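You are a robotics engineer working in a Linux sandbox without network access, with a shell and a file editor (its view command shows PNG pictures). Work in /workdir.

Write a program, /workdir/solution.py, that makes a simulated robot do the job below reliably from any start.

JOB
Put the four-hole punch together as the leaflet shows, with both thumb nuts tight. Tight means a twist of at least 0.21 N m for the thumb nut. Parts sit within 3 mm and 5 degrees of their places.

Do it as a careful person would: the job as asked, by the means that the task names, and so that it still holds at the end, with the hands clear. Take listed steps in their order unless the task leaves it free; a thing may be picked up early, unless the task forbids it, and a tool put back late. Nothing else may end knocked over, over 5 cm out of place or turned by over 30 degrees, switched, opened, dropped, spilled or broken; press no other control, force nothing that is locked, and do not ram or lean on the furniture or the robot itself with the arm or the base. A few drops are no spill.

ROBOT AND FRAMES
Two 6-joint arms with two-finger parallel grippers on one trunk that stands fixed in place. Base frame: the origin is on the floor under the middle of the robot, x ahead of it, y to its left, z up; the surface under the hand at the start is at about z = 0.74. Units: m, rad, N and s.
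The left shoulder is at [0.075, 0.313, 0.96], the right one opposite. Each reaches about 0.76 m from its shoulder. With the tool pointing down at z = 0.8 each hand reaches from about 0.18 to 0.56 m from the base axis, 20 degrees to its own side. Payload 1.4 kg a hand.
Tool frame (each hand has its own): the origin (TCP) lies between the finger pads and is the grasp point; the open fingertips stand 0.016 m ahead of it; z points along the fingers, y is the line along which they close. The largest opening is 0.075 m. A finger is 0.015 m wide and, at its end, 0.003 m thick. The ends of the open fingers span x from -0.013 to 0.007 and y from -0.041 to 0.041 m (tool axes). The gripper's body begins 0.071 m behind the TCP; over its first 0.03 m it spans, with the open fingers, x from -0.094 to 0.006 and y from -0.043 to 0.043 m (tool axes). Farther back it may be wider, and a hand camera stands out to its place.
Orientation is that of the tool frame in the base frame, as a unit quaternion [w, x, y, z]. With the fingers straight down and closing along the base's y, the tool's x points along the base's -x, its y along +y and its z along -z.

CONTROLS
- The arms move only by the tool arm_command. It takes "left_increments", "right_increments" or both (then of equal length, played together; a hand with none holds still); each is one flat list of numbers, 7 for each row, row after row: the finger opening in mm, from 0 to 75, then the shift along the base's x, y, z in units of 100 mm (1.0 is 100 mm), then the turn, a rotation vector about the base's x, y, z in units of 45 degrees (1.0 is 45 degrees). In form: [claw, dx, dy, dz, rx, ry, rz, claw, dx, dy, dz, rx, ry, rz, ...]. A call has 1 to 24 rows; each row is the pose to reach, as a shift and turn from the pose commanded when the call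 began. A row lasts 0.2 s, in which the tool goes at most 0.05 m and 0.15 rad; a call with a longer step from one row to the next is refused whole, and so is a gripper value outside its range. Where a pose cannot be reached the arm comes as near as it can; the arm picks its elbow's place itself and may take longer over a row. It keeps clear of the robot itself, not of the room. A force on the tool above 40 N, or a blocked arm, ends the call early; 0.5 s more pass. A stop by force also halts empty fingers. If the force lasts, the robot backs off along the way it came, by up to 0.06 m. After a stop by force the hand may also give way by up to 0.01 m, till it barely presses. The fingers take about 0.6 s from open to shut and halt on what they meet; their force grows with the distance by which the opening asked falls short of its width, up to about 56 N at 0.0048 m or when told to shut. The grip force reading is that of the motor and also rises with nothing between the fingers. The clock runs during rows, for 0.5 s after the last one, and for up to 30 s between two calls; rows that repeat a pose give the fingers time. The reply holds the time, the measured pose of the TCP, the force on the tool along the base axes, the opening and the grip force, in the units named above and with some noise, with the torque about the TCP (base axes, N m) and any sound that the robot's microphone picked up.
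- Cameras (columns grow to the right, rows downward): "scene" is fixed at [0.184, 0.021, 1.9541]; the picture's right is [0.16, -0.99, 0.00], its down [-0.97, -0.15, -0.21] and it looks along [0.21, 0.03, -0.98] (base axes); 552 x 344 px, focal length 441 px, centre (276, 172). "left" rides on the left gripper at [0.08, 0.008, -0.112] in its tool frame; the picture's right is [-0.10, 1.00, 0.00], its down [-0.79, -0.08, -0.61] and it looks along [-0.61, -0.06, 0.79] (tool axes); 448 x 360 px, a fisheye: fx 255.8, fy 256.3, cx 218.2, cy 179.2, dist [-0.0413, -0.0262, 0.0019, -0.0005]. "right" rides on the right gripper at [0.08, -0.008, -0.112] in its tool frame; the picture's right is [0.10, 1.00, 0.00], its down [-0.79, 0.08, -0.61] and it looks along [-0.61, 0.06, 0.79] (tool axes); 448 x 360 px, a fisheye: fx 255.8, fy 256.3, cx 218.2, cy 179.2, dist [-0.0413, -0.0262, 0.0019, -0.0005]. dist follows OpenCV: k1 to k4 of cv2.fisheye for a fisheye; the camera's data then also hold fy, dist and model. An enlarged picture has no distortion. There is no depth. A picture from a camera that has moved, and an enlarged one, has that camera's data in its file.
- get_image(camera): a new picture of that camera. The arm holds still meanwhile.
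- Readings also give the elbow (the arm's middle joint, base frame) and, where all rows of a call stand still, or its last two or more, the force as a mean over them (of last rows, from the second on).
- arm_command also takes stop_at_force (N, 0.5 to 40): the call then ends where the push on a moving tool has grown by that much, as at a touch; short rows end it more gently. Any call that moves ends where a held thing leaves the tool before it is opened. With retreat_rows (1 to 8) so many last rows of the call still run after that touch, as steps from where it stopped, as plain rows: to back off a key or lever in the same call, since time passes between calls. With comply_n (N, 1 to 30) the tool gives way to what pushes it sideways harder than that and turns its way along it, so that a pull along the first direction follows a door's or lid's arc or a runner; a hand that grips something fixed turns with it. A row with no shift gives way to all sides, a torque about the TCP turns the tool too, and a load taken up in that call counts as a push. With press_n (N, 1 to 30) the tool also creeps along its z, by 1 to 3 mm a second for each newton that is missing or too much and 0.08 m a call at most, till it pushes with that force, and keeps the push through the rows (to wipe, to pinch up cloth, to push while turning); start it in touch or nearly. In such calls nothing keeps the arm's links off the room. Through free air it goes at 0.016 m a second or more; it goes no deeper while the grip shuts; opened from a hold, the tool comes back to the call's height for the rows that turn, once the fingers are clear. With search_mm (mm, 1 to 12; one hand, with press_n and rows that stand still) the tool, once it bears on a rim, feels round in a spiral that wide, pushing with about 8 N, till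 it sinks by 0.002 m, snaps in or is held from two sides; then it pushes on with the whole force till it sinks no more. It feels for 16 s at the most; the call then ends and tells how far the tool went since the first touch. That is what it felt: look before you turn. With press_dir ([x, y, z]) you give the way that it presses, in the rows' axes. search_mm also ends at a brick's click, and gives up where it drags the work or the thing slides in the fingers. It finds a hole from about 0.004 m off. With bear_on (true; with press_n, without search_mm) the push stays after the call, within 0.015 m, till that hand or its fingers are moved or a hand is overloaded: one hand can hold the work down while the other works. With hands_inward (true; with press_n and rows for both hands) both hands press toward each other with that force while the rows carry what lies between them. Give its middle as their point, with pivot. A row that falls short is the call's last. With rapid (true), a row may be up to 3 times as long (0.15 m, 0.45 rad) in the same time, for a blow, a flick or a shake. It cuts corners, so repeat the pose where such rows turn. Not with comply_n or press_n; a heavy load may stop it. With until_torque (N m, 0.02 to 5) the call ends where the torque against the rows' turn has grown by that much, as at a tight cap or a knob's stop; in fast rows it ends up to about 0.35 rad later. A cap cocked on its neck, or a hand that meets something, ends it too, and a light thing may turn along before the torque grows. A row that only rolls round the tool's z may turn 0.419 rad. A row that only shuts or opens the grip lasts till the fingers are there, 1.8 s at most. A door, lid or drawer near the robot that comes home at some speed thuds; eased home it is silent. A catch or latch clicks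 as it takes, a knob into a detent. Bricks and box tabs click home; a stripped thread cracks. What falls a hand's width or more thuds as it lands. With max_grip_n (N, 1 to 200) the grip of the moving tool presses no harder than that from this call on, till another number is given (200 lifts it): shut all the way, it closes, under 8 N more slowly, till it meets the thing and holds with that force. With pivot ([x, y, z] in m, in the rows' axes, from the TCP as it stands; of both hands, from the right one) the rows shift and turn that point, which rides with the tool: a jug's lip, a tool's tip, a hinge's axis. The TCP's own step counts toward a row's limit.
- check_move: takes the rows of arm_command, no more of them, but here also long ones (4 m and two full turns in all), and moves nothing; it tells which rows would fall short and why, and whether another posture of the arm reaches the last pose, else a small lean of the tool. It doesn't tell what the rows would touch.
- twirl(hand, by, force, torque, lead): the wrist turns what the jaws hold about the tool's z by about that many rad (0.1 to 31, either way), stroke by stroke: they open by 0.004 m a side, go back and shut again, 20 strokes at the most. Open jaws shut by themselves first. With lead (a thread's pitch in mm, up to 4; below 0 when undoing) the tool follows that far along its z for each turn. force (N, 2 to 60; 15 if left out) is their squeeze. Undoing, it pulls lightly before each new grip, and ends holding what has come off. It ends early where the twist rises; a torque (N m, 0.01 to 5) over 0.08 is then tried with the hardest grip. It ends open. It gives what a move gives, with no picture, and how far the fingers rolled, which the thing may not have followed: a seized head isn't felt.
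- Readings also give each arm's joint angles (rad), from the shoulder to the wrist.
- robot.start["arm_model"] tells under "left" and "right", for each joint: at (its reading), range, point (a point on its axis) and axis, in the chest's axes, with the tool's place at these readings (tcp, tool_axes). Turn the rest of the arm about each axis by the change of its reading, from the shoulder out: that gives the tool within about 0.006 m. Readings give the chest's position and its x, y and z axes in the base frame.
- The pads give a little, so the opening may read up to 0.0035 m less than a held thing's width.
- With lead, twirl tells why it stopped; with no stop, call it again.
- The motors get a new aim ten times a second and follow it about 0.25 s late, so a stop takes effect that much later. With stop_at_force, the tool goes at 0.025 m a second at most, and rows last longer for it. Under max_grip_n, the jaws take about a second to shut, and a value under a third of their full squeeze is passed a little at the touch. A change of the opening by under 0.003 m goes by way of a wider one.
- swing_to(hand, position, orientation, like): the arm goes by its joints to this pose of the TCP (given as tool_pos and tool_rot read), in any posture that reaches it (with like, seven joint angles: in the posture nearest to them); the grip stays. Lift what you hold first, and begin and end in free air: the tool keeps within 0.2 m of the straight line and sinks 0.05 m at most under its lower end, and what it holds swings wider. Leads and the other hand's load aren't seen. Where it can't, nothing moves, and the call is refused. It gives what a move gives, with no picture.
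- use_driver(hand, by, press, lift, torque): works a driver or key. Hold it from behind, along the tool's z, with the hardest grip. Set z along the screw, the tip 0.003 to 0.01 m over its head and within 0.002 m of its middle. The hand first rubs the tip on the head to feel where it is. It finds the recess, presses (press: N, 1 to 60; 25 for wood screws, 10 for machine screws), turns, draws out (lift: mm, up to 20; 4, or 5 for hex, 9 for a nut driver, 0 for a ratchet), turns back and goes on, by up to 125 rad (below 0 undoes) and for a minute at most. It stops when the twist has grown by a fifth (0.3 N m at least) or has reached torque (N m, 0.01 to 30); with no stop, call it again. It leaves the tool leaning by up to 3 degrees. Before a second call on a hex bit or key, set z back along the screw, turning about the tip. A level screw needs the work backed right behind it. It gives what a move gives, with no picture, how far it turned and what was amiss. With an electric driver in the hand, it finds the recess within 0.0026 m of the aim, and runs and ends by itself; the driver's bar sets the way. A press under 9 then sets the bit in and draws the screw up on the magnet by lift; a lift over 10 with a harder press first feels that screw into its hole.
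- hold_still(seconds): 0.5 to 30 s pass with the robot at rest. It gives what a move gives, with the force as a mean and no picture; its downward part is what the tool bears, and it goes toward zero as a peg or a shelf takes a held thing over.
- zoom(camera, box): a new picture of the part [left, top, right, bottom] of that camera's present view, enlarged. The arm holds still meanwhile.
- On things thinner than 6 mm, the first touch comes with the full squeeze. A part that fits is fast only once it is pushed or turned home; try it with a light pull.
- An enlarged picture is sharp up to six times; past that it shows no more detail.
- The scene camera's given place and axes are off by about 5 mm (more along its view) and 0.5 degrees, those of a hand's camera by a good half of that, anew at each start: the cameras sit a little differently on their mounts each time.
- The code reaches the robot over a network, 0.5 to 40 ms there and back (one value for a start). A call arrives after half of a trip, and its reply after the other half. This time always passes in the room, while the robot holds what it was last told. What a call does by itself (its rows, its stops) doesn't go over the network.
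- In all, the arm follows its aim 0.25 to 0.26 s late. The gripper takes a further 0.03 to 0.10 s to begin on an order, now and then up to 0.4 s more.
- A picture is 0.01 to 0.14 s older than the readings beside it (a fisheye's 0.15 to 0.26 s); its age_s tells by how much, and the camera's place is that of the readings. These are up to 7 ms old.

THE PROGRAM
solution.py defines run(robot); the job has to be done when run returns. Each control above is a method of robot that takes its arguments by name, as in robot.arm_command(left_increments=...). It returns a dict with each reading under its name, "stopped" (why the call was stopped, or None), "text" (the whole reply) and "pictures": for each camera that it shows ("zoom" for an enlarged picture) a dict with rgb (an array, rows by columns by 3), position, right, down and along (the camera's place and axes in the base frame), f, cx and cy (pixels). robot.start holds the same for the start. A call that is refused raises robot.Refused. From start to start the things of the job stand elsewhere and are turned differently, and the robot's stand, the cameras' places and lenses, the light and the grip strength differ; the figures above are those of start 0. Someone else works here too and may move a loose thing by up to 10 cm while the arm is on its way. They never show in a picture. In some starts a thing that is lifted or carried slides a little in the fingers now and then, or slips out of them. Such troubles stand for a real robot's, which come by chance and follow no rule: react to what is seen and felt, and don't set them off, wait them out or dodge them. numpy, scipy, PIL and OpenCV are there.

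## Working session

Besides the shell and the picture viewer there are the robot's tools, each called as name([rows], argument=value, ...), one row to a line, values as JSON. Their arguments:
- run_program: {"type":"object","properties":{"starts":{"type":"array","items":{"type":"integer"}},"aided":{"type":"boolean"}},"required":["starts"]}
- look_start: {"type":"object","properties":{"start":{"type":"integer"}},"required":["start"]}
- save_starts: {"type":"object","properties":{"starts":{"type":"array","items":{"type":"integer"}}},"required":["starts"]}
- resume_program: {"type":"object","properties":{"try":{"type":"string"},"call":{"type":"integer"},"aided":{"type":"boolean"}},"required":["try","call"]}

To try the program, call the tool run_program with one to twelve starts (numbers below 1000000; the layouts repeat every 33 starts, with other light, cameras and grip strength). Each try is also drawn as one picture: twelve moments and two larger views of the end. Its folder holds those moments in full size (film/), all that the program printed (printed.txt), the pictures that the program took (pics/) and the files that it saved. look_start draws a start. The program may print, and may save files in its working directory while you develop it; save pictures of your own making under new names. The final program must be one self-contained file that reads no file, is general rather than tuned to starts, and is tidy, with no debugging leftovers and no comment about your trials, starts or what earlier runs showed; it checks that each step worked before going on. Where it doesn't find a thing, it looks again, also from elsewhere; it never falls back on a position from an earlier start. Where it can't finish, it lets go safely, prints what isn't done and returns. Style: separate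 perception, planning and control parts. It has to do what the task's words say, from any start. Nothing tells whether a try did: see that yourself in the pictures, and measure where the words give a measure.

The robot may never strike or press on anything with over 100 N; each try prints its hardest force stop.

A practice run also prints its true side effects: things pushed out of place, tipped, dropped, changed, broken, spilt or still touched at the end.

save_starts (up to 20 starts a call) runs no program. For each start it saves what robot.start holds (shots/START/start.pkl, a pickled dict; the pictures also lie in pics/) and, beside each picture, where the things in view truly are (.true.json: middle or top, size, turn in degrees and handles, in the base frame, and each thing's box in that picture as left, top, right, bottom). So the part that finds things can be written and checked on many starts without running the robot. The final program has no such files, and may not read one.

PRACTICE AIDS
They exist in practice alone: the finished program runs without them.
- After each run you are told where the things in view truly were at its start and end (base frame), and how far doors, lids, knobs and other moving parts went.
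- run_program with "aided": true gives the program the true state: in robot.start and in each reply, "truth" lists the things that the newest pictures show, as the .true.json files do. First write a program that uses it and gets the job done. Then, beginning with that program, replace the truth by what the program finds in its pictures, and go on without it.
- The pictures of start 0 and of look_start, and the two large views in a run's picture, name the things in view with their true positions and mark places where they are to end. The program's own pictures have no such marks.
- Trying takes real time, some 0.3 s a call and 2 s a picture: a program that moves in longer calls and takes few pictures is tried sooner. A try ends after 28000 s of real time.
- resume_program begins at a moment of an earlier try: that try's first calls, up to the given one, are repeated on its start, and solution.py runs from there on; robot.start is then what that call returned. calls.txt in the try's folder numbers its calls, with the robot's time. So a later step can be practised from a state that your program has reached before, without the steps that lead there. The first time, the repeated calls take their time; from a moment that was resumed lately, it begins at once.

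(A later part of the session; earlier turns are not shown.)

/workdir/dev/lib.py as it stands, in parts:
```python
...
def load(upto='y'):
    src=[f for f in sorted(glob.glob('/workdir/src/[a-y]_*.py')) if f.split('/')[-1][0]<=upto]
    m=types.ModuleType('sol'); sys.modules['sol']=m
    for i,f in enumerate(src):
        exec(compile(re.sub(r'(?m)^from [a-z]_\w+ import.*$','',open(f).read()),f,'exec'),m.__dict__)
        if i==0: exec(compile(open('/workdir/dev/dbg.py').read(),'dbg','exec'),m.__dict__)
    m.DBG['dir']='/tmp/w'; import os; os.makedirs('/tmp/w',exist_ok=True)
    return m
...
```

```bash
cd /workdir && cat src/c_vision.py src/d_calib.py
```

```text
from b_shapes import *  #DBG


# =============================================================================
# Perception: pictures, colours and edges
# =============================================================================

class View:
    """An enlarged picture, with the pose of its camera and a mask of what the hand hides."""

    DIRECTIONS = 8

    def __init__(self, picture, camera, hand=()):
        self.rgb = np.asarray(picture["rgb"])
        self.focal = float(picture["f"])
        self.centre = np.array([picture["cx"], picture["cy"]]) - 0.5
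        self.camera = camera
        self.hand = hand
        self._edge_maps = {}

    @property
    def eye(self):
        return self.camera[:3, 3]

    def local(self, points):
        return (np.asarray(points) - self.eye) @ self.camera[:3, :3]

    def project(self, points):
        local = self.local(points)
        return self.centre + self.focal * local[..., :2] / np.maximum(local[..., 2:], 5 * MM)

    def rays(self, pixels):
        slopes = (np.asarray(pixels, float) - self.centre) / self.focal
        return unit(np.concatenate([slopes, np.ones_like(slopes[..., :1])], -1) @ self.camera[:3, :3].T)

    def ground(self, pixels, height):
        """Where the pixels' rays meet the level plane at that height."""
        rays = self.rays(pixels)
        return self.eye + rays * ((height - self.eye[2]) / np.minimum(rays[..., 2:], -1e-3))

    def pixel_size(self, point):
        return max(self.local(point)[2], 0.02) / self.focal

    def silhouette(self, pieces, margin=0):
        """A mask of convex pieces, grown (or shrunk) by the margin in pixels."""
        mask = np.zeros(self.rgb.shape[:2], np.uint8)
        for corners in pieces:
            if self.local(corners)[:, 2].max() > 5 * MM:
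                hull = cv2.convexHull(np.round(self.project(corners) * 8).astype(np.int32))
                cv2.fillConvexPoly(mask, hull, 1, shift=3)
        size = 2 * int(round(abs(margin))) + 1
        return (cv2.dilate if margin > 0 else cv2.erode)(mask, np.ones((size, size), np.uint8)) > 0

    @cached_property
    def masked(self):
        return self.silhouette(self.hand, 2 + 0.006 * self.focal)

    def shows(self, pixels):
        """Which pixels lie inside the picture and not on the hand."""
        height, width = self.rgb.shape[:2]
        inside = (pixels > 2).all(-1) & (pixels < [width - 3, height - 3]).all(-1)
        return inside & ~self.at(self.masked, pixels)

    def at(self, image, pixels):
        """The values of a picture-sized array at the nearest pixels."""
        columns = np.clip(pixels[..., 0] + 0.5, 0, image.shape[1] - 1).astype(int)
        rows = np.clip(pixels[..., 1] + 0.5, 0, image.shape[0] - 1).astype(int)
        return image[rows, columns]

    @cached_property
    def smooth(self):
        return cv2.GaussianBlur(np.sqrt(self.rgb.astype(np.float32) / 255), (0, 0), 0.8)

    @cached_property
    def _gradient(self):
        """The strength of the edge at each pixel, and twice its direction as a unit vector."""
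        gx = cv2.Sobel(self.smooth, cv2.CV_32F, 1, 0, scale=1 / 8)
        gy = cv2.Sobel(self.smooth, cv2.CV_32F, 0, 1, scale=1 / 8)
        add = np.ones((1, 3), np.float32)
        cosine, sine = cv2.transform(gx * gx - gy * gy, add), cv2.transform(2 * gx * gy, add)
        square = cv2.magnitude(cosine, sine) + 1e-12
        return np.sqrt(square), cosine / square, sine / square

    @cached_property
    def faint(self):
        """The strength of an edge that just stands out from the grain."""
        return max(0.008, 2.5 * float(np.median(self._gradient[0][::4, ::4])))

    def edge_maps(self, scale):
        """For each direction, a map (shrunk by the scale) of how near such an edge lies."""
        if scale not in self._edge_maps:
            strength, cosine, sine = self._gradient
            clear = strength ** 2 / (strength ** 2 + (2 * self.faint) ** 2)
            maps = []
            for angle in np.arange(self.DIRECTIONS) * 2 * np.pi / self.DIRECTIONS:
                agree = np.maximum(cosine * float(np.cos(angle)) + sine * float(np.sin(angle)), 0)
                pooled = cv2.dilate(clear * agree ** 3, np.ones((scale, scale), np.uint8),
                                    anchor=(0, 0))[::scale, ::scale]
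                maps.append(cv2.GaussianBlur(pooled, (3, 3), 0.7))
            self._edge_maps[scale] = np.array(maps)
        return self._edge_maps[scale]

    def nearest_edges(self, pixels, normals, reach):
        """The offset along each normal to the most likely edge, and that edge's strength."""
        steps = np.arange(-np.ceil(reach) - 2, np.ceil(reach) + 3)
        lines = (pixels[:, None] + normals[:, None] * steps[:, None]).astype(np.float32)
        profile = cv2.remap(self.smooth, lines[..., 0], lines[..., 1], cv2.INTER_LINEAR,
                            borderMode=cv2.BORDER_REPLICATE)
        slope = np.sqrt(np.square(profile[:, 2:] - profile[:, :-2]).sum(2)) / 2
        before, here, after = slope[:, :-2], slope[:, 1:-1], slope[:, 2:]
        merit = np.sqrt(here) * np.exp(-0.5 * (steps[2:-2] / reach) ** 2) * (here >= before) * (here >= after)
        index = np.arange(len(pixels)), merit.argmax(1)
        before, here, after = before[index], here[index], after[index]
        offsets = steps[2:-2][index[1]] + 0.5 * (before - after) / np.minimum(before - 2 * here + after, -1e-9)
        _, cosine, sine = self._gradient
        found = pixels + normals * offsets[:, None]
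        agree = (self.at(cosine, found) * (normals[:, 0] ** 2 - normals[:, 1] ** 2)
                 + self.at(sine, found) * 2 * normals[:, 0] * normals[:, 1])
        return offsets, here * (merit[index] > 0) * (agree > 0.5)


@dataclass
class Trace:
    """The points of a shape's edges that one view can show."""

    view: View
    points: np.ndarray
    pixels: np.ndarray
    normals: np.ndarray
    lengths: np.ndarray

    @classmethod
    def of(cls, view, shape, place, others=()):
        points, steps = shape.edges(carry(inverse(place), view.eye))
        points, steps = carry(place, points), steps @ place[:3, :3].T
        keep = view.shows(view.project(points)) & (view.local(points)[:, 2] > 0.02)
        points, steps = points[keep], steps[keep]
        for other, other_place in others:
            back = inverse(other_place)
            keep = ~other.hides(carry(back, points), carry(back, view.eye), 0.8 * MM)
            points, steps = points[keep], steps[keep]
        along = view.project(points + steps / 2) - view.project(points - steps / 2)
        return cls(view, points, view.project(points), unit(along)[:, ::-1] * [-1, 1],
                   np.linalg.norm(along, axis=1))

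    def gradient(self):
        """How far each point moves along its normal, in pixels, for a shift in space."""
        local = self.view.local(self.points)
        slope = (self.normals * local[:, :2]).sum(1) / local[:, 2]
        return (np.c_[self.normals, -slope] * self.view.focal / local[:, 2:]) @ self.view.camera[:3, :3].T


@dataclass
class Fit:
    """A pose found from edges, how well they fix it, and the share of them that was there."""

    place: np.ndarray
    information: np.ndarray
    share: float
    length: float


def edge_scores(views, shape, place, twists, step, others=()):
    """How well the pictures' edges agree with the shape at each of many nearby poses."""
    total, weight = np.zeros(len(twists)), 1e-9
    moves = twisted(place, twists) @ inverse(place)
    for view in views:
        trace = Trace.of(view, shape, place, others)
        if not len(trace.points):
            continue
        pick = slice(None, None, 1 + len(trace.points) // 400)
        scale = int(np.clip(np.ceil(step / view.pixel_size(trace.points.mean(0))), 2, 12))
        maps = view.edge_maps(scale)
        angles = np.arctan2(trace.normals[pick, 1], trace.normals[pick, 0])
        bins = np.round(angles / np.pi * view.DIRECTIONS).astype(int) % view.DIRECTIONS
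        pixels = view.project(trace.points[pick] @ moves[:, :3, :3].transpose(0, 2, 1) + moves[:, None, :3, 3])
        cells = np.clip((pixels + 0.5) / scale, 0, np.array(maps.shape[:0:-1]) - 1).astype(int)
        total += maps[bins, cells[..., 1], cells[..., 0]] @ trace.lengths[pick] * pick.step
        weight += trace.lengths[pick].sum() * pick.step
    return total / weight


def refine(views, shape, place, spread, reach, others=(), expected=None):
    """Fit a shape's pose to the edges that lie within reach of it.

    The spread holds the standard deviations, in turn and shift, of the pose around the expected one.
    """
    expected = place if expected is None else expected
    prior = np.diag(1 / np.asarray(spread, float) ** 2)
    fit = Fit(place, np.zeros((6, 6)), 0.0, 0.0)
    for part in (1, 0.6, 0.35, 0.2, 0):
        rows = []
        for view in views:
            trace = Trace.of(view, shape, fit.place, others)
            if len(trace.points):
                size = view.pixel_size(trace.points.mean(0))
                span = max(2.0, part * reach / size)
                offsets, strengths = view.nearest_edges(trace.pixels, trace.normals, span)
                gradient = trace.gradient()
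                trust = np.clip(strengths / view.faint - 0.7, 0, 2) / 2
                rows.append(np.c_[np.cross(trace.points - fit.place[:3, 3], gradient), gradient, offsets,
                                  trust, trace.lengths, np.full(len(trust), span), np.full(len(trust), size)])
        if not rows:
            break
        rows = np.vstack(rows)
        jacobian, (offsets, trust, lengths, spans, sizes) = rows[:, :6], rows[:, 6:].T
        pull = prior @ twist_between(fit.place, expected)
        twist = np.zeros(6)
        for softness in (1.0, 0.5, 0.3, 0.25, 0.25):
            errors = offsets - jacobian @ twist
            weights = trust * lengths / 8 / (1 + (errors / np.maximum(0.7, softness * spans)) ** 2)
            information = jacobian.T @ (jacobian * weights[:, None])
            twist = np.linalg.solve(information + prior, jacobian.T @ (weights * offsets) + pull)
        found = (trust > 0.15) & (np.abs(errors) < np.maximum(1.2, 0.35 * MM / sizes))
        fit = Fit(twisted(fit.place, twist), information, lengths @ found / lengths.sum(), lengths @ sizes)
    return fit


def locate(views, shape, place, spread, reach, others=(), swing=0.0):
    """Find a shape that lies, level, within reach of a pose and turned by no more than the swing."""
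    while reach > 2.5 * MM:
        step = reach / 7
        shifts = np.arange(-7, 8) * step
        count = int(np.ceil(swing * np.abs(shape.corners[:, :2]).max() / (1.5 * step))) if swing else 0
        twists = grid([0], [0], np.linspace(-swing, swing, 2 * count + 1), shifts, shifts, [0])
        scores = edge_scores(views, shape, place, twists, step, others)
        scores *= 1 - 0.03 * np.sum(twists[:, 3:] ** 2, 1) / reach ** 2
        place = twisted(place, twists[scores.argmax()])
        reach, swing = 1.3 * step, swing / max(count, 1)
    return refine(views, shape, place, spread, max(reach, 2 * MM), others)


class Colours:
    """How much each pixel looks like each material, judged against the table's own colour."""

    def __init__(self, view, table):
        tone = np.log((cv2.GaussianBlur(view.rgb, (0, 0), 0.7).astype(np.float32) + 6) / np.float32(table + 6))
        self.warm = tone[..., 0] - tone[..., 2]
        self.red = tone[..., 0] - tone[..., 1]
        self.light = cv2.transform(tone, np.full((1, 3), 1 / 3, np.float32))

    def mask(self, material):
        warm, red, light = self.warm, self.red, self.light
        if material == "blue":
            return (warm < -0.45) & (red < -0.2) & (light < -0.3)
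        if material == "yellow":
            return (warm > 0.6) & (red < 0.3 * warm)
        if material == "red":
            return red > 0.55
        if material == "wood":
            return (warm > 0.3) & (red > 0.15) & (red > 0.3 * warm) & (red < 0.5)
        if material == "steel":
            return (warm < -0.15) & (red > -0.2) & (light > -0.9)
        if material == "black":
            return (light < -0.85) & (np.abs(warm + 0.2) < 0.35) & (red > -0.22) & (red < 0.25)
        return (np.abs(warm) < 0.13) & (np.abs(red) < 0.09) & (light > -0.6)


def table_colour(views):
    """The colour of the table: the commonest light one over its middle."""
    spots = grid(np.linspace(0.28, 0.66, 40), np.linspace(-0.55, 0.55, 100), [TABLE])
    colours = []
    for view in views:
        pixels = view.project(spots)
        colours.append(view.at(view.rgb, pixels[view.shows(pixels)]).astype(float))
    colours = np.vstack(colours)
    brightness = colours.sum(1)
    return np.median(colours[brightness >= np.percentile(brightness, 50)], 0)
from c_vision import *  #DBG


# =============================================================================
# Perception: where the hands truly are
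# =============================================================================

class ArmModel:
    """Maps the tool pose that an arm reads to the true one, and back.

    The errors are six joint offsets, the sag of the three pitch joints with reach,
    a shift of the whole arm, and a small twist of the tool.
    """

    SPREAD = np.r_[0.008, 0.012, 0.012, 0.07, 0.035, 0.045, [0.02] * 3, [0.03] * 3, [0.006] * 3, [0.0015] * 3]

    def __init__(self, kinematics, mount):
        self.kinematics = kinematics
        self.mount = mount
        self.errors = np.zeros(len(self.SPREAD))

    def _offsets(self, posture, errors):
        pitch = posture[..., 1:4].sum(-1) + self.kinematics.bend
        wrist = 0.15 * np.sin(pitch)
        elbow = wrist + self.kinematics.fore * np.sin(posture[..., 1] + posture[..., 2])
        shoulder = elbow + self.kinematics.upper * np.sin(posture[..., 1])
        levers = np.stack([0 * wrist, shoulder - 0.45, elbow - 0.3, wrist - 0.04, 0 * wrist, 0 * wrist], -1)
        return errors[..., :6] + levers * errors[..., 5:11]

    @staticmethod
    def _tool_twist(errors):
        return pose(turn(errors[..., 12:15]), errors[..., 15:18])

    def from_posture(self, posture, errors=None):
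        errors = self.errors if errors is None else errors
        tool = self.kinematics.forward(posture + self._offsets(posture, errors))
        return shift(errors[..., 9:12]) @ tool @ self._tool_twist(errors)

    def true(self, read):
        return self.from_posture(self.kinematics.backward(read))

    def posture(self, true):
        """The posture to command for a true tool pose."""
        bent = self.kinematics.backward(shift(-self.errors[9:12]) @ true @ inverse(self._tool_twist(self.errors)))
        posture = bent - self._offsets(bent - self.errors[:6], self.errors)
        posture[..., 2] = np.where(bent[..., 2] > 0, posture[..., 2], -1.0)
        return posture

    def read(self, true):
        return self.kinematics.forward(self.posture(true))


@dataclass
class Sighting:
    """The pose of a bar in a hand's camera, with the weights of its six errors."""

    model: ArmModel
    posture: np.ndarray
    thing: object
    seen: np.ndarray
    weights: np.ndarray

    @classmethod
    def of(cls, model, posture, thing, camera, fit):
        lever = np.cross(np.eye(3), fit.place[:3, 3] - camera[:3, 3])
        spread = np.block([[np.eye(3), np.zeros((3, 3))], [lever.T, np.eye(3)]]) * np.repeat([0.003, 0.0008], 3)
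        information = np.linalg.solve(np.eye(6) + fit.information @ spread @ spread.T, fit.information)
        values, vectors = np.linalg.eigh((information + information.T) / 2)
        weights = (vectors * np.sqrt(np.maximum(values, 0))).T @ np.kron(np.eye(2), camera[:3, :3])
        return cls(model, posture, thing, inverse(camera) @ fit.place, weights)


def calibrate(models, sightings):
    """Adjust the arms' errors and the bars' places until they agree with all sightings.

    Returns how far off each sighting remains, in standard deviations.
    """
    things = list({id(s.thing): s.thing for s in sightings}.values())
    size = len(ArmModel.SPREAD)
    scale = np.r_[np.tile(ArmModel.SPREAD, len(models)), np.tile([0.2, 0.2, 1.0], len(things))]
    values = np.r_[np.concatenate([model.errors for model in models]),
                   np.concatenate([[*thing.place[:2, 3], yaw_of(thing.place)] for thing in things])]
    centre = np.r_[np.zeros(size * len(models)), values[size * len(models):]]
    which = np.array([[thing is s.thing for thing in things].index(True) for s in sightings])
    postures, seen, weights = (np.array([getattr(s, key) for s in sightings])
                               for key in ("posture", "seen", "weights"))

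    def misfits(batch):
        cameras = np.zeros((len(batch), len(sightings), 4, 4))
        priors = [(batch - centre) / scale]
        for index, model in enumerate(models):
            errors = batch[:, index * size:(index + 1) * size]
            own = np.array([s.model is model for s in sightings])
            if own.any():
                cameras[:, own] = model.from_posture(postures[own], errors[:, None]) @ model.mount
            # In the middle of its range an arm's position reads nearly true.
            middle = pose(FINGERS_DOWN, [0.42, 0.6 * model.kinematics.shoulder[1], 0.85])
            tool = model.from_posture(model.kinematics.backward(middle), errors)
            priors.append((tool[:, :3, 3] - middle[:3, 3]) / (7 * MM))
        places = batch[:, size * len(models):].reshape(len(batch), -1, 3)[:, which]
        twists = twist_between(seen, inverse(cameras) @ on_table(*np.moveaxis(places, -1, 0)))
        return (weights @ twists[..., None])[..., 0], np.hstack(priors)

    nudges = 1e-5 * np.vstack([np.zeros(len(scale)), np.diag(scale)])
    for tolerance in (100, 10, 4, 3):
        errors, priors = misfits(values + nudges)
        off = np.linalg.norm(errors[0], axis=1)
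        rows = np.hstack([(errors / np.hypot(1, off / tolerance)[:, None]).reshape(len(nudges), -1), priors])
        jacobian = (rows[1:] - rows[0]).T / 1e-5
        values = values - scale * np.linalg.solve(jacobian.T @ jacobian, jacobian.T @ rows[0])
    for index, model in enumerate(models):
        model.errors = values[index * size:(index + 1) * size]
    for thing, place in zip(things, values[size * len(models):].reshape(-1, 3)):
        thing.place = on_table(*place)
    return off
```

```bash
cd /workdir && cat src/g_arm.py exp/survey.py dev/dbg.py dev/lib.py
```

```text
from d_calib import *  #DBG


# =============================================================================
# Control: one arm
# =============================================================================

OPEN = 75 * MM


def picture_pose(picture):
    """The pose of a picture's camera as the robot gives it."""
    left, _, right = np.linalg.svd(np.array([picture["right"], picture["down"], picture["along"]], float).T)
    return pose(left @ right, picture["position"])


@dataclass
class Shot:
    """Enlarged pictures taken by a hand's camera in one posture."""

    model: ArmModel
    posture: np.ndarray
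    opening: float
    pictures: list

    @property
    def tool(self):
        return self.model.from_posture(self.posture)

    def views(self):
        """The pictures, placed by the arm's model as it now stands."""
        tool = self.tool
        hand = [carry(tool, piece) for piece in Gripper.finger_pieces(self.opening) + Gripper.BODY.pieces[:1]]
        return [View(picture, tool @ self.model.mount, hand) for picture in self.pictures]


class Arm:
    """Moves one arm by true poses, and takes pictures with its camera."""

    ROW_SHIFT, ROW_TURN, ROWS = 45 * MM, 0.13, 24
    DITHER = np.array([0.6, 0.7, -0.8, 1.0, 0.8, 0.8])

    def __init__(self, robot, side):
        self.robot, self.side = robot, side
        self.reply = robot.start
        self.lens = robot.start["pictures"][side]
        self.kinematics = Kinematics(robot.start["arm_model"][side], robot.start["chest position"])
        self.model = ArmModel(self.kinematics, inverse(self.read) @ picture_pose(self.lens))
        self.aim = self.read
        self.grip = OPEN

    def reading(self, name):
        return self.reply[f"{self.side}_{name}"]

    @property
    def read(self):
        rotation = Rotation.from_quat(self.reading("tool_rot"), scalar_first=True)
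        return pose(rotation.as_matrix(), self.reading("tool_pos"))

    @property
    def tool(self):
        return self.model.true(self.read)

    @property
    def goal(self):
        """The true pose that the arm was last sent to."""
        return self.model.true(self.aim)

    @property
    def opening(self):
        return self.reading("gripper_width")

    # -- moving ---------------------------------------------------------------

    def play(self, aims, grip=None, **options):
        """Run rows through poses given as the arm reads them; False if the arm was stopped."""
        self.grip = self.grip if grip is None else grip
        for first in range(0, len(aims), self.ROWS):
            chunk = np.asarray(aims[first:first + self.ROWS])
            twists = twist_between(self.aim, chunk)
            rows = np.c_[np.full(len(chunk), self.grip / MM), twists[:, 3:] * 10, twists[:, :3] * 4 / np.pi]
            self.reply = self.robot.arm_command(**{f"{self.side}_increments": rows.ravel().tolist()}, **options)
            if self.reply["stopped"]:
                log('stopped', self.side, self.reply["stopped"])  #DBG
                self.aim = self.read
                return False
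            self.aim = chunk[-1]
        return True

    def swing(self, goal):
        """Go by the joints to a true pose; this also tells the robot afresh where the aim is."""
        posture = self.model.posture(goal)
        self.aim = self.kinematics.forward(posture)
        quaternion = Rotation.from_matrix(self.aim[:3, :3]).as_quat(scalar_first=True)
        self.reply = self.robot.swing_to(hand=self.side, position=self.aim[:3, 3].tolist(),
                                         orientation=quaternion.tolist(),
                                         like=self.kinematics.readings(posture).tolist())

    def paced(self, path, speed):
        """Rows along a dense path of read poses that start and end gently."""
        path = np.concatenate([self.aim[None], path])
        twists = twist_between(path[:-1], path[1:])
        step = min(self.ROW_SHIFT, 0.2 * speed)
        cost = np.maximum(np.linalg.norm(twists[:, 3:], axis=1) / step,
                          np.linalg.norm(twists[:, :3], axis=1) / self.ROW_TURN)
        way = np.r_[0, np.cumsum(cost + 1e-9)]
        pace = np.ones(int(np.ceil(way[-1])) + 1)
        pace[[0, -1]] = 0.5
        marks = np.cumsum(pace) / pace.sum() * way[-1]
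        index = np.clip(np.searchsorted(way, marks) - 1, 0, len(twists) - 1)
        part = (marks - way[index]) / (way[index + 1] - way[index])
        return twisted(path[index], twists[index] * part[:, None])

    def dither(self, goal):
        """Rows that rock every joint ever less about its aim, so that friction leaves it there."""
        sizes = 0.015 * np.repeat((-1.0) ** np.arange(8) * np.linspace(1, 0.25, 8), 2)
        return self.kinematics.forward(self.model.posture(goal) + np.r_[sizes, 0][:, None] * self.DITHER)

    def follow(self, path, speed=0.15, grip=None, settle=False, **options):
        """Move along a dense path of true poses."""
        rows = self.paced(self.model.read(path), speed)
        if settle:
            rows = np.concatenate([rows, self.dither(path[-1])])
        return self.play(rows, grip, **options)

    def glide(self, goal, speed=0.08, grip=None, settle=False, **options):
        """Move straight to a true pose."""
        start = self.goal
        path = twisted(start, np.linspace(0, 1, 21)[1:, None] * twist_between(start, goal))
        return self.follow(path, speed, grip, settle, **options)

    def set_grip(self, grip, **options):
        return self.play([self.aim], grip, **options)

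    # -- looking --------------------------------------------------------------

    def zoom(self, box):
        return self.robot.zoom(camera=self.side, box=[float(edge) for edge in box])["pictures"]["zoom"]

    def shoot(self, boxes):
        return Shot(self.model, self.kinematics.backward(self.read), self.opening, [self.zoom(b) for b in boxes])

    def box_around(self, point, width):
        """The square of the fisheye picture that takes in so wide a field around a point."""
        x, y, z = carry(inverse(self.tool @ self.model.mount), point)
        angle = min(np.arctan2(np.hypot(x, y), z), 1.2)
        bent = angle * np.polyval(np.r_[self.lens["dist"][::-1], 1], angle ** 2)
        middle = np.array([self.lens["cx"], self.lens["cy"]]) + self.lens["f"] * bent * unit(np.array([x, y]))
        size = np.array(np.shape(self.lens["rgb"])[1::-1])
        half = np.clip(self.lens["f"] * np.arctan2(width / 2, np.linalg.norm([x, y, z])), 38, 140)
        middle = np.clip(middle, half, size - half)
        return np.r_[middle - half, middle + half]

    def look(self, point, width):
        return self.shoot([self.box_around(point, width)]).views()
TILES=[(0,0,240,240),(208,0,448,240)]
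def run(robot):
    robot=Spy(robot); arms=[Arm(robot,s) for s in('left','right')]; D=dict(start=robot.start,shots=[],fingers=[])
    def park(a): sg=np.sign(a.kinematics.shoulder[1]); a.swing(pose(tool_rotation(1.45*sg,0),[0.1,0.6*sg,1.0]))
    for a in arms: park(a)
    D['scene']=[robot.zoom(camera='scene',box=b)['pictures']['zoom'] for b in([0,0,290,344],[262,0,552,344])]
    for a in arms:
        sg=np.sign(a.kinematics.shoulder[1]); S=a.kinematics.shoulder
        for i,(az,r,z,yaw,pitch) in enumerate([(.8,.3,.93,0,-.1),(.75,.45,.91,-.2,.1),(.45,.56,.91,0,.4),(.3,.42,.9,.6,0),(.15,.27,.93,0,-.2),(0,.45,.92,-.5,.1),(-.05,.53,.91,.2,.45),(-.4,.42,.91,.4,0),(-.5,.27,.93,0,-.2),(-.5,.52,.92,-.5,.3),(-.95,.47,.9,.3,.1),(-1.0,.33,.93,0,-.15)]):
            T=pose(tool_rotation(sg*(az+yaw),pitch),[S[0]+r*np.cos(az),S[1]+sg*r*np.sin(az),z]); q=a.model.posture(T)
            if q[2]<.5 or (q>a.kinematics.high-.03).any(): log('skip',i,q); continue
            a.swing(T); a.reply=robot.hold_still(seconds=.5); pics=[];tr=[]
            for b in TILES: pics.append(a.zoom(b)); tr.append(robot.truth)
            D['shots'].append((a.side,a.read,a.opening,pics,tr))
            if i==1:
                for w in(.06,.025):
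                    a.set_grip(w); D['fingers'].append((a.side,a.read,a.opening,[a.zoom(a.box_around(carry(a.tool,[0,0,0]),.09 if w>.03 else .055))]))
                a.set_grip(OPEN)
        park(a)
    dump('survey',D)
import os, pickle, time
cv2.setNumThreads(1)
np.set_printoptions(precision=1, suppress=True, linewidth=200)
DBG = dict(n=0, robot=None, t=0.0, dir='.')
def log(*a):
    with open(DBG['dir'] + '/log.txt', 'a') as f: print('%5.0f %4.0f %4d' % (DBG['t'], time.process_time(), DBG.get('calls', 0)), *a, file=f)
def overlay(view, items=(), text=''):
    im = view.rgb.copy()
    edge = cv2.morphologyEx(view.masked.astype(np.uint8), cv2.MORPH_GRADIENT, np.ones((2, 2), np.uint8)) > 0
    im[edge] = (0, 160, 255)
    for k, (shape, place) in enumerate(items):
        others = [it for j, it in enumerate(items) if j != k]
        for u in Trace.of(view, shape, place, others).pixels:
            cv2.circle(im, (int(u[0] * 8), int(u[1] * 8)), 6, [(255, 0, 255), (0, 255, 0), (0, 255, 255)][k % 3], -1, shift=3)
    cv2.putText(im, text, (3, 14), 0, 0.45, (255, 0, 0), 1)
    return im
def show(tag, views, items=(), text=''):
    DBG['n'] += 1
    os.makedirs(DBG['dir'] + '/dbg', exist_ok=True)
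    ims = [overlay(v, items, text) for v in views]; h = max(i.shape[0] for i in ims)
    cv2.imwrite(DBG['dir'] + '/dbg/%04d_%s.jpg' % (DBG['n'], tag), np.hstack([np.pad(i, ((0, h - i.shape[0]), (0, 0), (0, 0))) for i in ims])[:, :, ::-1], [cv2.IMWRITE_JPEG_QUALITY, 85])
    return DBG['n']
def dump(name, obj):
    os.makedirs(DBG['dir'] + '/dbg', exist_ok=True)
    pickle.dump(obj, open(DBG['dir'] + '/dbg/' + name + '.pkl', 'wb'))
class Spy:
    def __init__(s, robot): s.r = robot; s.start = robot.start; s.Refused = robot.Refused; s.truth = robot.start.get('truth'); DBG['calls'] = 0
    def __getattr__(s, k):
        def f(**kw):
            DBG['calls'] += 1
            r = getattr(s.r, k)(**kw); DBG['t'] = r.get('time', DBG['t']); s.truth = r.get('truth', s.truth); s.last = r
            extra = [l for l in r.get('text', '').split('\n') if k not in ('zoom', 'get_image') and not l.startswith(('left', 'right', 'time', 'chest')) and l.strip()]
            if extra: log('  reply', k, extra)
            return r
        return f
import sys,glob,re,types
def load(upto='y'):
    src=[f for f in sorted(glob.glob('/workdir/src/[a-y]_*.py')) if f.split('/')[-1][0]<=upto]
    m=types.ModuleType('sol'); sys.modules['sol']=m
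    for i,f in enumerate(src):
        exec(compile(re.sub(r'(?m)^from [a-z]_\w+ import.*$','',open(f).read()),f,'exec'),m.__dict__)
        if i==0: exec(compile(open('/workdir/dev/dbg.py').read(),'dbg','exec'),m.__dict__)
    m.DBG['dir']='/tmp/w'; import os; os.makedirs('/tmp/w',exist_ok=True)
    return m
load()
```

```bash
cd /workdir && cat dev/cal1.py dev/sheet.py; cat > /tmp/v1.py <<'E'
import sys; sys.path.insert(0,'/workdir/dev')
import lib; from sol import *
import pickle,glob
for f in sorted(glob.glob('/workdir/runs/013_start*/dbg/survey.pkl')):
    D=pickle.load(open(f,'rb')); print(f,len(D['shots']),[p['rgb'].shape for p in D['scene']])
D=pickle.load(open('/workdir/runs/013_start0/dbg/survey.pkl','rb'))
ims=[np.hstack([p['rgb'] for p in s[3]]) for s in D['shots']]
print(ims[0].shape)
for k,side in enumerate(('left','right')):
    I=[cv2.resize(im,None,fx=.6,fy=.6,interpolation=cv2.INTER_AREA) for im,s in zip(ims,D['shots']) if s[0]==side]
    while len(I)%3: I.append(I[0]*0)
    cv2.imwrite('/tmp/w/s%d.png'%k,np.vstack([np.hstack(I[i:i+3]) for i in range(0,len(I),3)])[:,:,::-1])
print(D['start']['truth'][:3])
E
python3 /tmp/v1.py
```

```text
import sys,glob,pickle; sys.path.insert(0,'dev')
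from fit0 import *
from kin import *
from meas import base,bed,guide,handle
np.set_printoptions(precision=2,suppress=True,linewidth=200)
mm=1e-3
BASE=base(*np.array([360,90,16,13,158,3.9,64.5,5.35])*mm); BED=bed(*np.array([344,57.8,9.8,7,158,4.8,9.87,279.5,7.6,18.3])*mm)
GUIDE=guide(*np.array([344,25.7,16,158,4.85,9.05,13,3.3])*mm); HANDLE=handle(*np.array([275.4,31,22])*mm)
def chroma(rgb,ref):
    L=np.log((rgb.astype(np.float32)+6)/(ref+6)); return L[...,0]-L[...,2], L[...,0]-L[...,1], L.mean(-1)
def tableref(v):
    X,Y=np.meshgrid(np.linspace(0.3,0.7,40),np.linspace(-.5,.5,80)); P=np.stack([X,Y,0*X+.74],-1).reshape(-1,3); P=P[((P-v.pos)@v.R[2])>0.05]; uv=v.project(P).astype(int); h,w=v.rgb.shape[:2]
    ok=(uv[:,0]>=0)&(uv[:,1]>=0)&(uv[:,0]<w)&(uv[:,1]<h); c=v.rgb[uv[ok,1],uv[ok,0]].astype(float); c=c[c.sum(1)>np.percentile(c.sum(1),50)]; return np.median(c,0)
def masks(v,ref):
    rb,rg,l=chroma(v.rgb,ref)
    return dict(base=(rb<-0.4)&(l<-0.3),bed=(rb>0.6)&(rg<0.25),handle=(rg>0.55))
def findbar(v,m,L,W,z):
    g=0.003; X,Y=np.meshgrid(np.arange(0.1,0.8,g),np.arange(-.7,.7,g),indexing='ij'); uv=v.project(np.stack([X,Y,0*X+z],-1)).astype(np.float32)
    o=cv2.remap(m.astype(np.float32),uv[...,0],uv[...,1],cv2.INTER_LINEAR); best=(-1,)
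    a,b=np.meshgrid(*[np.arange(-70,71)*g]*2,indexing='ij')
    for yaw in np.radians(np.arange(0,180,2)):
        u=a*np.cos(yaw)+b*np.sin(yaw); w=-a*np.sin(yaw)+b*np.cos(yaw); i=(abs(u)<L/2)&(abs(w)<W/2); e=(abs(u)<L/2+.012)&(abs(w)<W/2+.012)&~i
        r=cv2.filter2D(o,-1,(i/i.sum()-0.7*e/e.sum()).astype(np.float32),borderType=cv2.BORDER_CONSTANT); k=r.argmax()
        if r.flat[k]>best[0]: best=(r.flat[k],X.flat[k],Y.flat[k],yaw)
    return best
if __name__=='__main__':
  for s in (8,9,15):
    st,LOG,sc=pickle.load(open(f'runs/007_start{s}/log.pkl','rb')); T={t['name']:t for t in st['truth']}
    v=View(sc[0]); ref=tableref(v); ms=masks(v,ref); hb=findbar(v,ms['handle'],.276,.031,.76); bb=findbar(v,ms['base'],.36,.09,.754)
    P={n:np.r_[T[k]['centre'][:2],np.radians(T[k]['yaw'])] for n,k in(('base','punch base'),('bed','paper bed'))}
    P['handle']=np.array(hb[1:])+np.r_[P['base'][:2]-bb[1:3],0]
    SH=dict(base=BASE,bed=BED,handle=HANDLE); names=list(SH)
    def pz(p): return rotv([0,0,p[2]]),np.array([p[0],p[1],.74])
    pts={}
    for n,(L,W,z) in dict(base=(.36,.09,.016),bed=(.344,.058,.01),handle=(.276,.031,.02)).items():
        a,b=np.meshgrid(np.linspace(-.49,.49,24)*L,np.linspace(-.45,.45,5)*W); R,t=pz(P[n]); pts[n]=np.c_[a.ravel(),b.ravel(),0*a.ravel()+z]@R.T+t
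    out=[]; ims=[]
    refs={h:np.median([tableref(View(l[2])) for l in LOG if l[0]==h],0) for h in('left','right')}
    for h in('right','left'):
        dark=np.percentile([l[2]['rgb'].astype(float).mean(2) for l in LOG if l[0]==h],85,axis=0)<refs[h].mean()*0.55; dark=cv2.dilate(dark.astype(np.uint8),np.ones((7,7)))>0
        for l in LOG:
            if l[0]!=h: continue
            v=View(l[2]); ms={k:cv2.GaussianBlur(np.where(dark,0.35,m).astype(np.float32),(0,0),1.5) for k,m in masks(v,refs[h]).items()}; best=(-1,); w0=np.zeros(3)
            for stp,nn in((0.03,4),(0.01,3)):
                g=np.arange(-nn,nn+1)*stp
                for w in np.stack(np.meshgrid(g,g,g),-1).reshape(-1,3)+w0:
                    R=rotv(w)@v.R; sc_=0
                    for n in names:
                        uv=v.project(pts[n],R=R).astype(np.float32)[None]; sc_+=cv2.remap(ms[n],uv[...,0],uv[...,1],cv2.INTER_LINEAR,borderMode=cv2.BORDER_CONSTANT,borderValue=0.35).sum()
                    if sc_>best[0]: best=(sc_,w)
                w0=best[1]
            def model(x,i):
                Rc=(rotv(x[:3])@v.R); A=v.R.T@Rc   # world -> apparent
                return [(SH[n],A@pz(P[n])[0],v.pos+A@(pz(P[n])[1]-v.pos-x[3:6])) for n in names[:2]]
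            x,r,_=fit([v],model,np.r_[w0,0,0,0],[.03]*3+[.015]*3,(8,6,4,3,2,2),masks=[dark])
            out.append((h,l[1],l[2],x,len(r),np.median(np.abs(r)))); ims.append(draw(v,model(x,0)))
            print(s,h,np.degrees(x[:3]),x[3:]*1e3,len(r),'%.2f'%np.median(np.abs(r)),np.array(l[1][h+'_joint angles'])[J])
    pickle.dump((out,P,st),open(f'/tmp/cal{s}.pkl','wb'))
    cv2.imwrite(f'/tmp/cal{s}.png',np.vstack([np.hstack(ims[i*4:i*4+4]) for i in range(3)])[:,:,::-1])
import sys,glob
from PIL import Image, ImageDraw
def sheet(fs,out,cols=3,scale=1.0):
    ims=[Image.open(f).convert('RGB') for f in fs]
    w=int(max(i.width for i in ims)*scale); h=int(max(i.height for i in ims)*scale)
    rows=(len(ims)+cols-1)//cols
    W=Image.new('RGB',(w*cols,h*rows))
    for i,(im,f) in enumerate(zip(ims,fs)):
        if scale!=1: im=im.resize((int(im.width*scale),int(im.height*scale)),Image.LANCZOS)
        ImageDraw.Draw(im).text((3,3),f.split('/')[-1][:-4],fill=(255,0,255))
        W.paste(im,(w*(i%cols),h*(i//cols)))
    W.save(out)
if __name__=='__main__':
    out=sys.argv[1]; cols=int(sys.argv[2]); scale=float(sys.argv[3])
    sheet(sys.argv[4:],out,cols,scale)
/workdir/runs/013_start0/dbg/survey.pkl 18 [(344, 552, 3), (344, 552, 3)]
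/workdir/runs/013_start1/dbg/survey.pkl 18 [(344, 552, 3), (344, 552, 3)]
/workdir/runs/013_start13/dbg/survey.pkl 18 [(344, 552, 3), (344, 552, 3)]
/workdir/runs/013_start15/dbg/survey.pkl 18 [(344, 552, 3), (344, 552, 3)]
/workdir/runs/013_start16/dbg/survey.pkl 18 [(344, 552, 3), (344, 552, 3)]
/workdir/runs/013_start18/dbg/survey.pkl 18 [(344, 552, 3), (344, 552, 3)]
/workdir/runs/013_start2/dbg/survey.pkl 18 [(344, 552, 3), (344, 552, 3)]
/workdir/runs/013_start3/dbg/survey.pkl 18 [(344, 552, 3), (344, 552, 3)]
/workdir/runs/013_start6/dbg/survey.pkl 18 [(344, 552, 3), (344, 552, 3)]
/workdir/runs/013_start8/dbg/survey.pkl 18 [(344, 552, 3), (344, 552, 3)]
(448, 896, 3)
[{'name': 'punch base', 'centre': [0.465, 0.05, 0.773], 'size': [0.36, 0.09, 0.066], 'yaw': -90.0, 'tilt': 0, 'foot_top_z': [0.74, 0.806]}, {'name': 'punch die', 'centre': [0.292, 0.477, 0.748], 'size': [0.018, 0.017, 0.017], 'yaw': -42.0, 'tilt': 0, 'foot_top_z': [0.74, 0.757]}, {'name': 'return spring', 'centre': [0.594, 0.162, 0.753], 'size': [0.016, 0.015, 0.026], 'yaw': 103.0, 'tilt': 0, 'foot_top_z': [0.74, 0.766]}]
```

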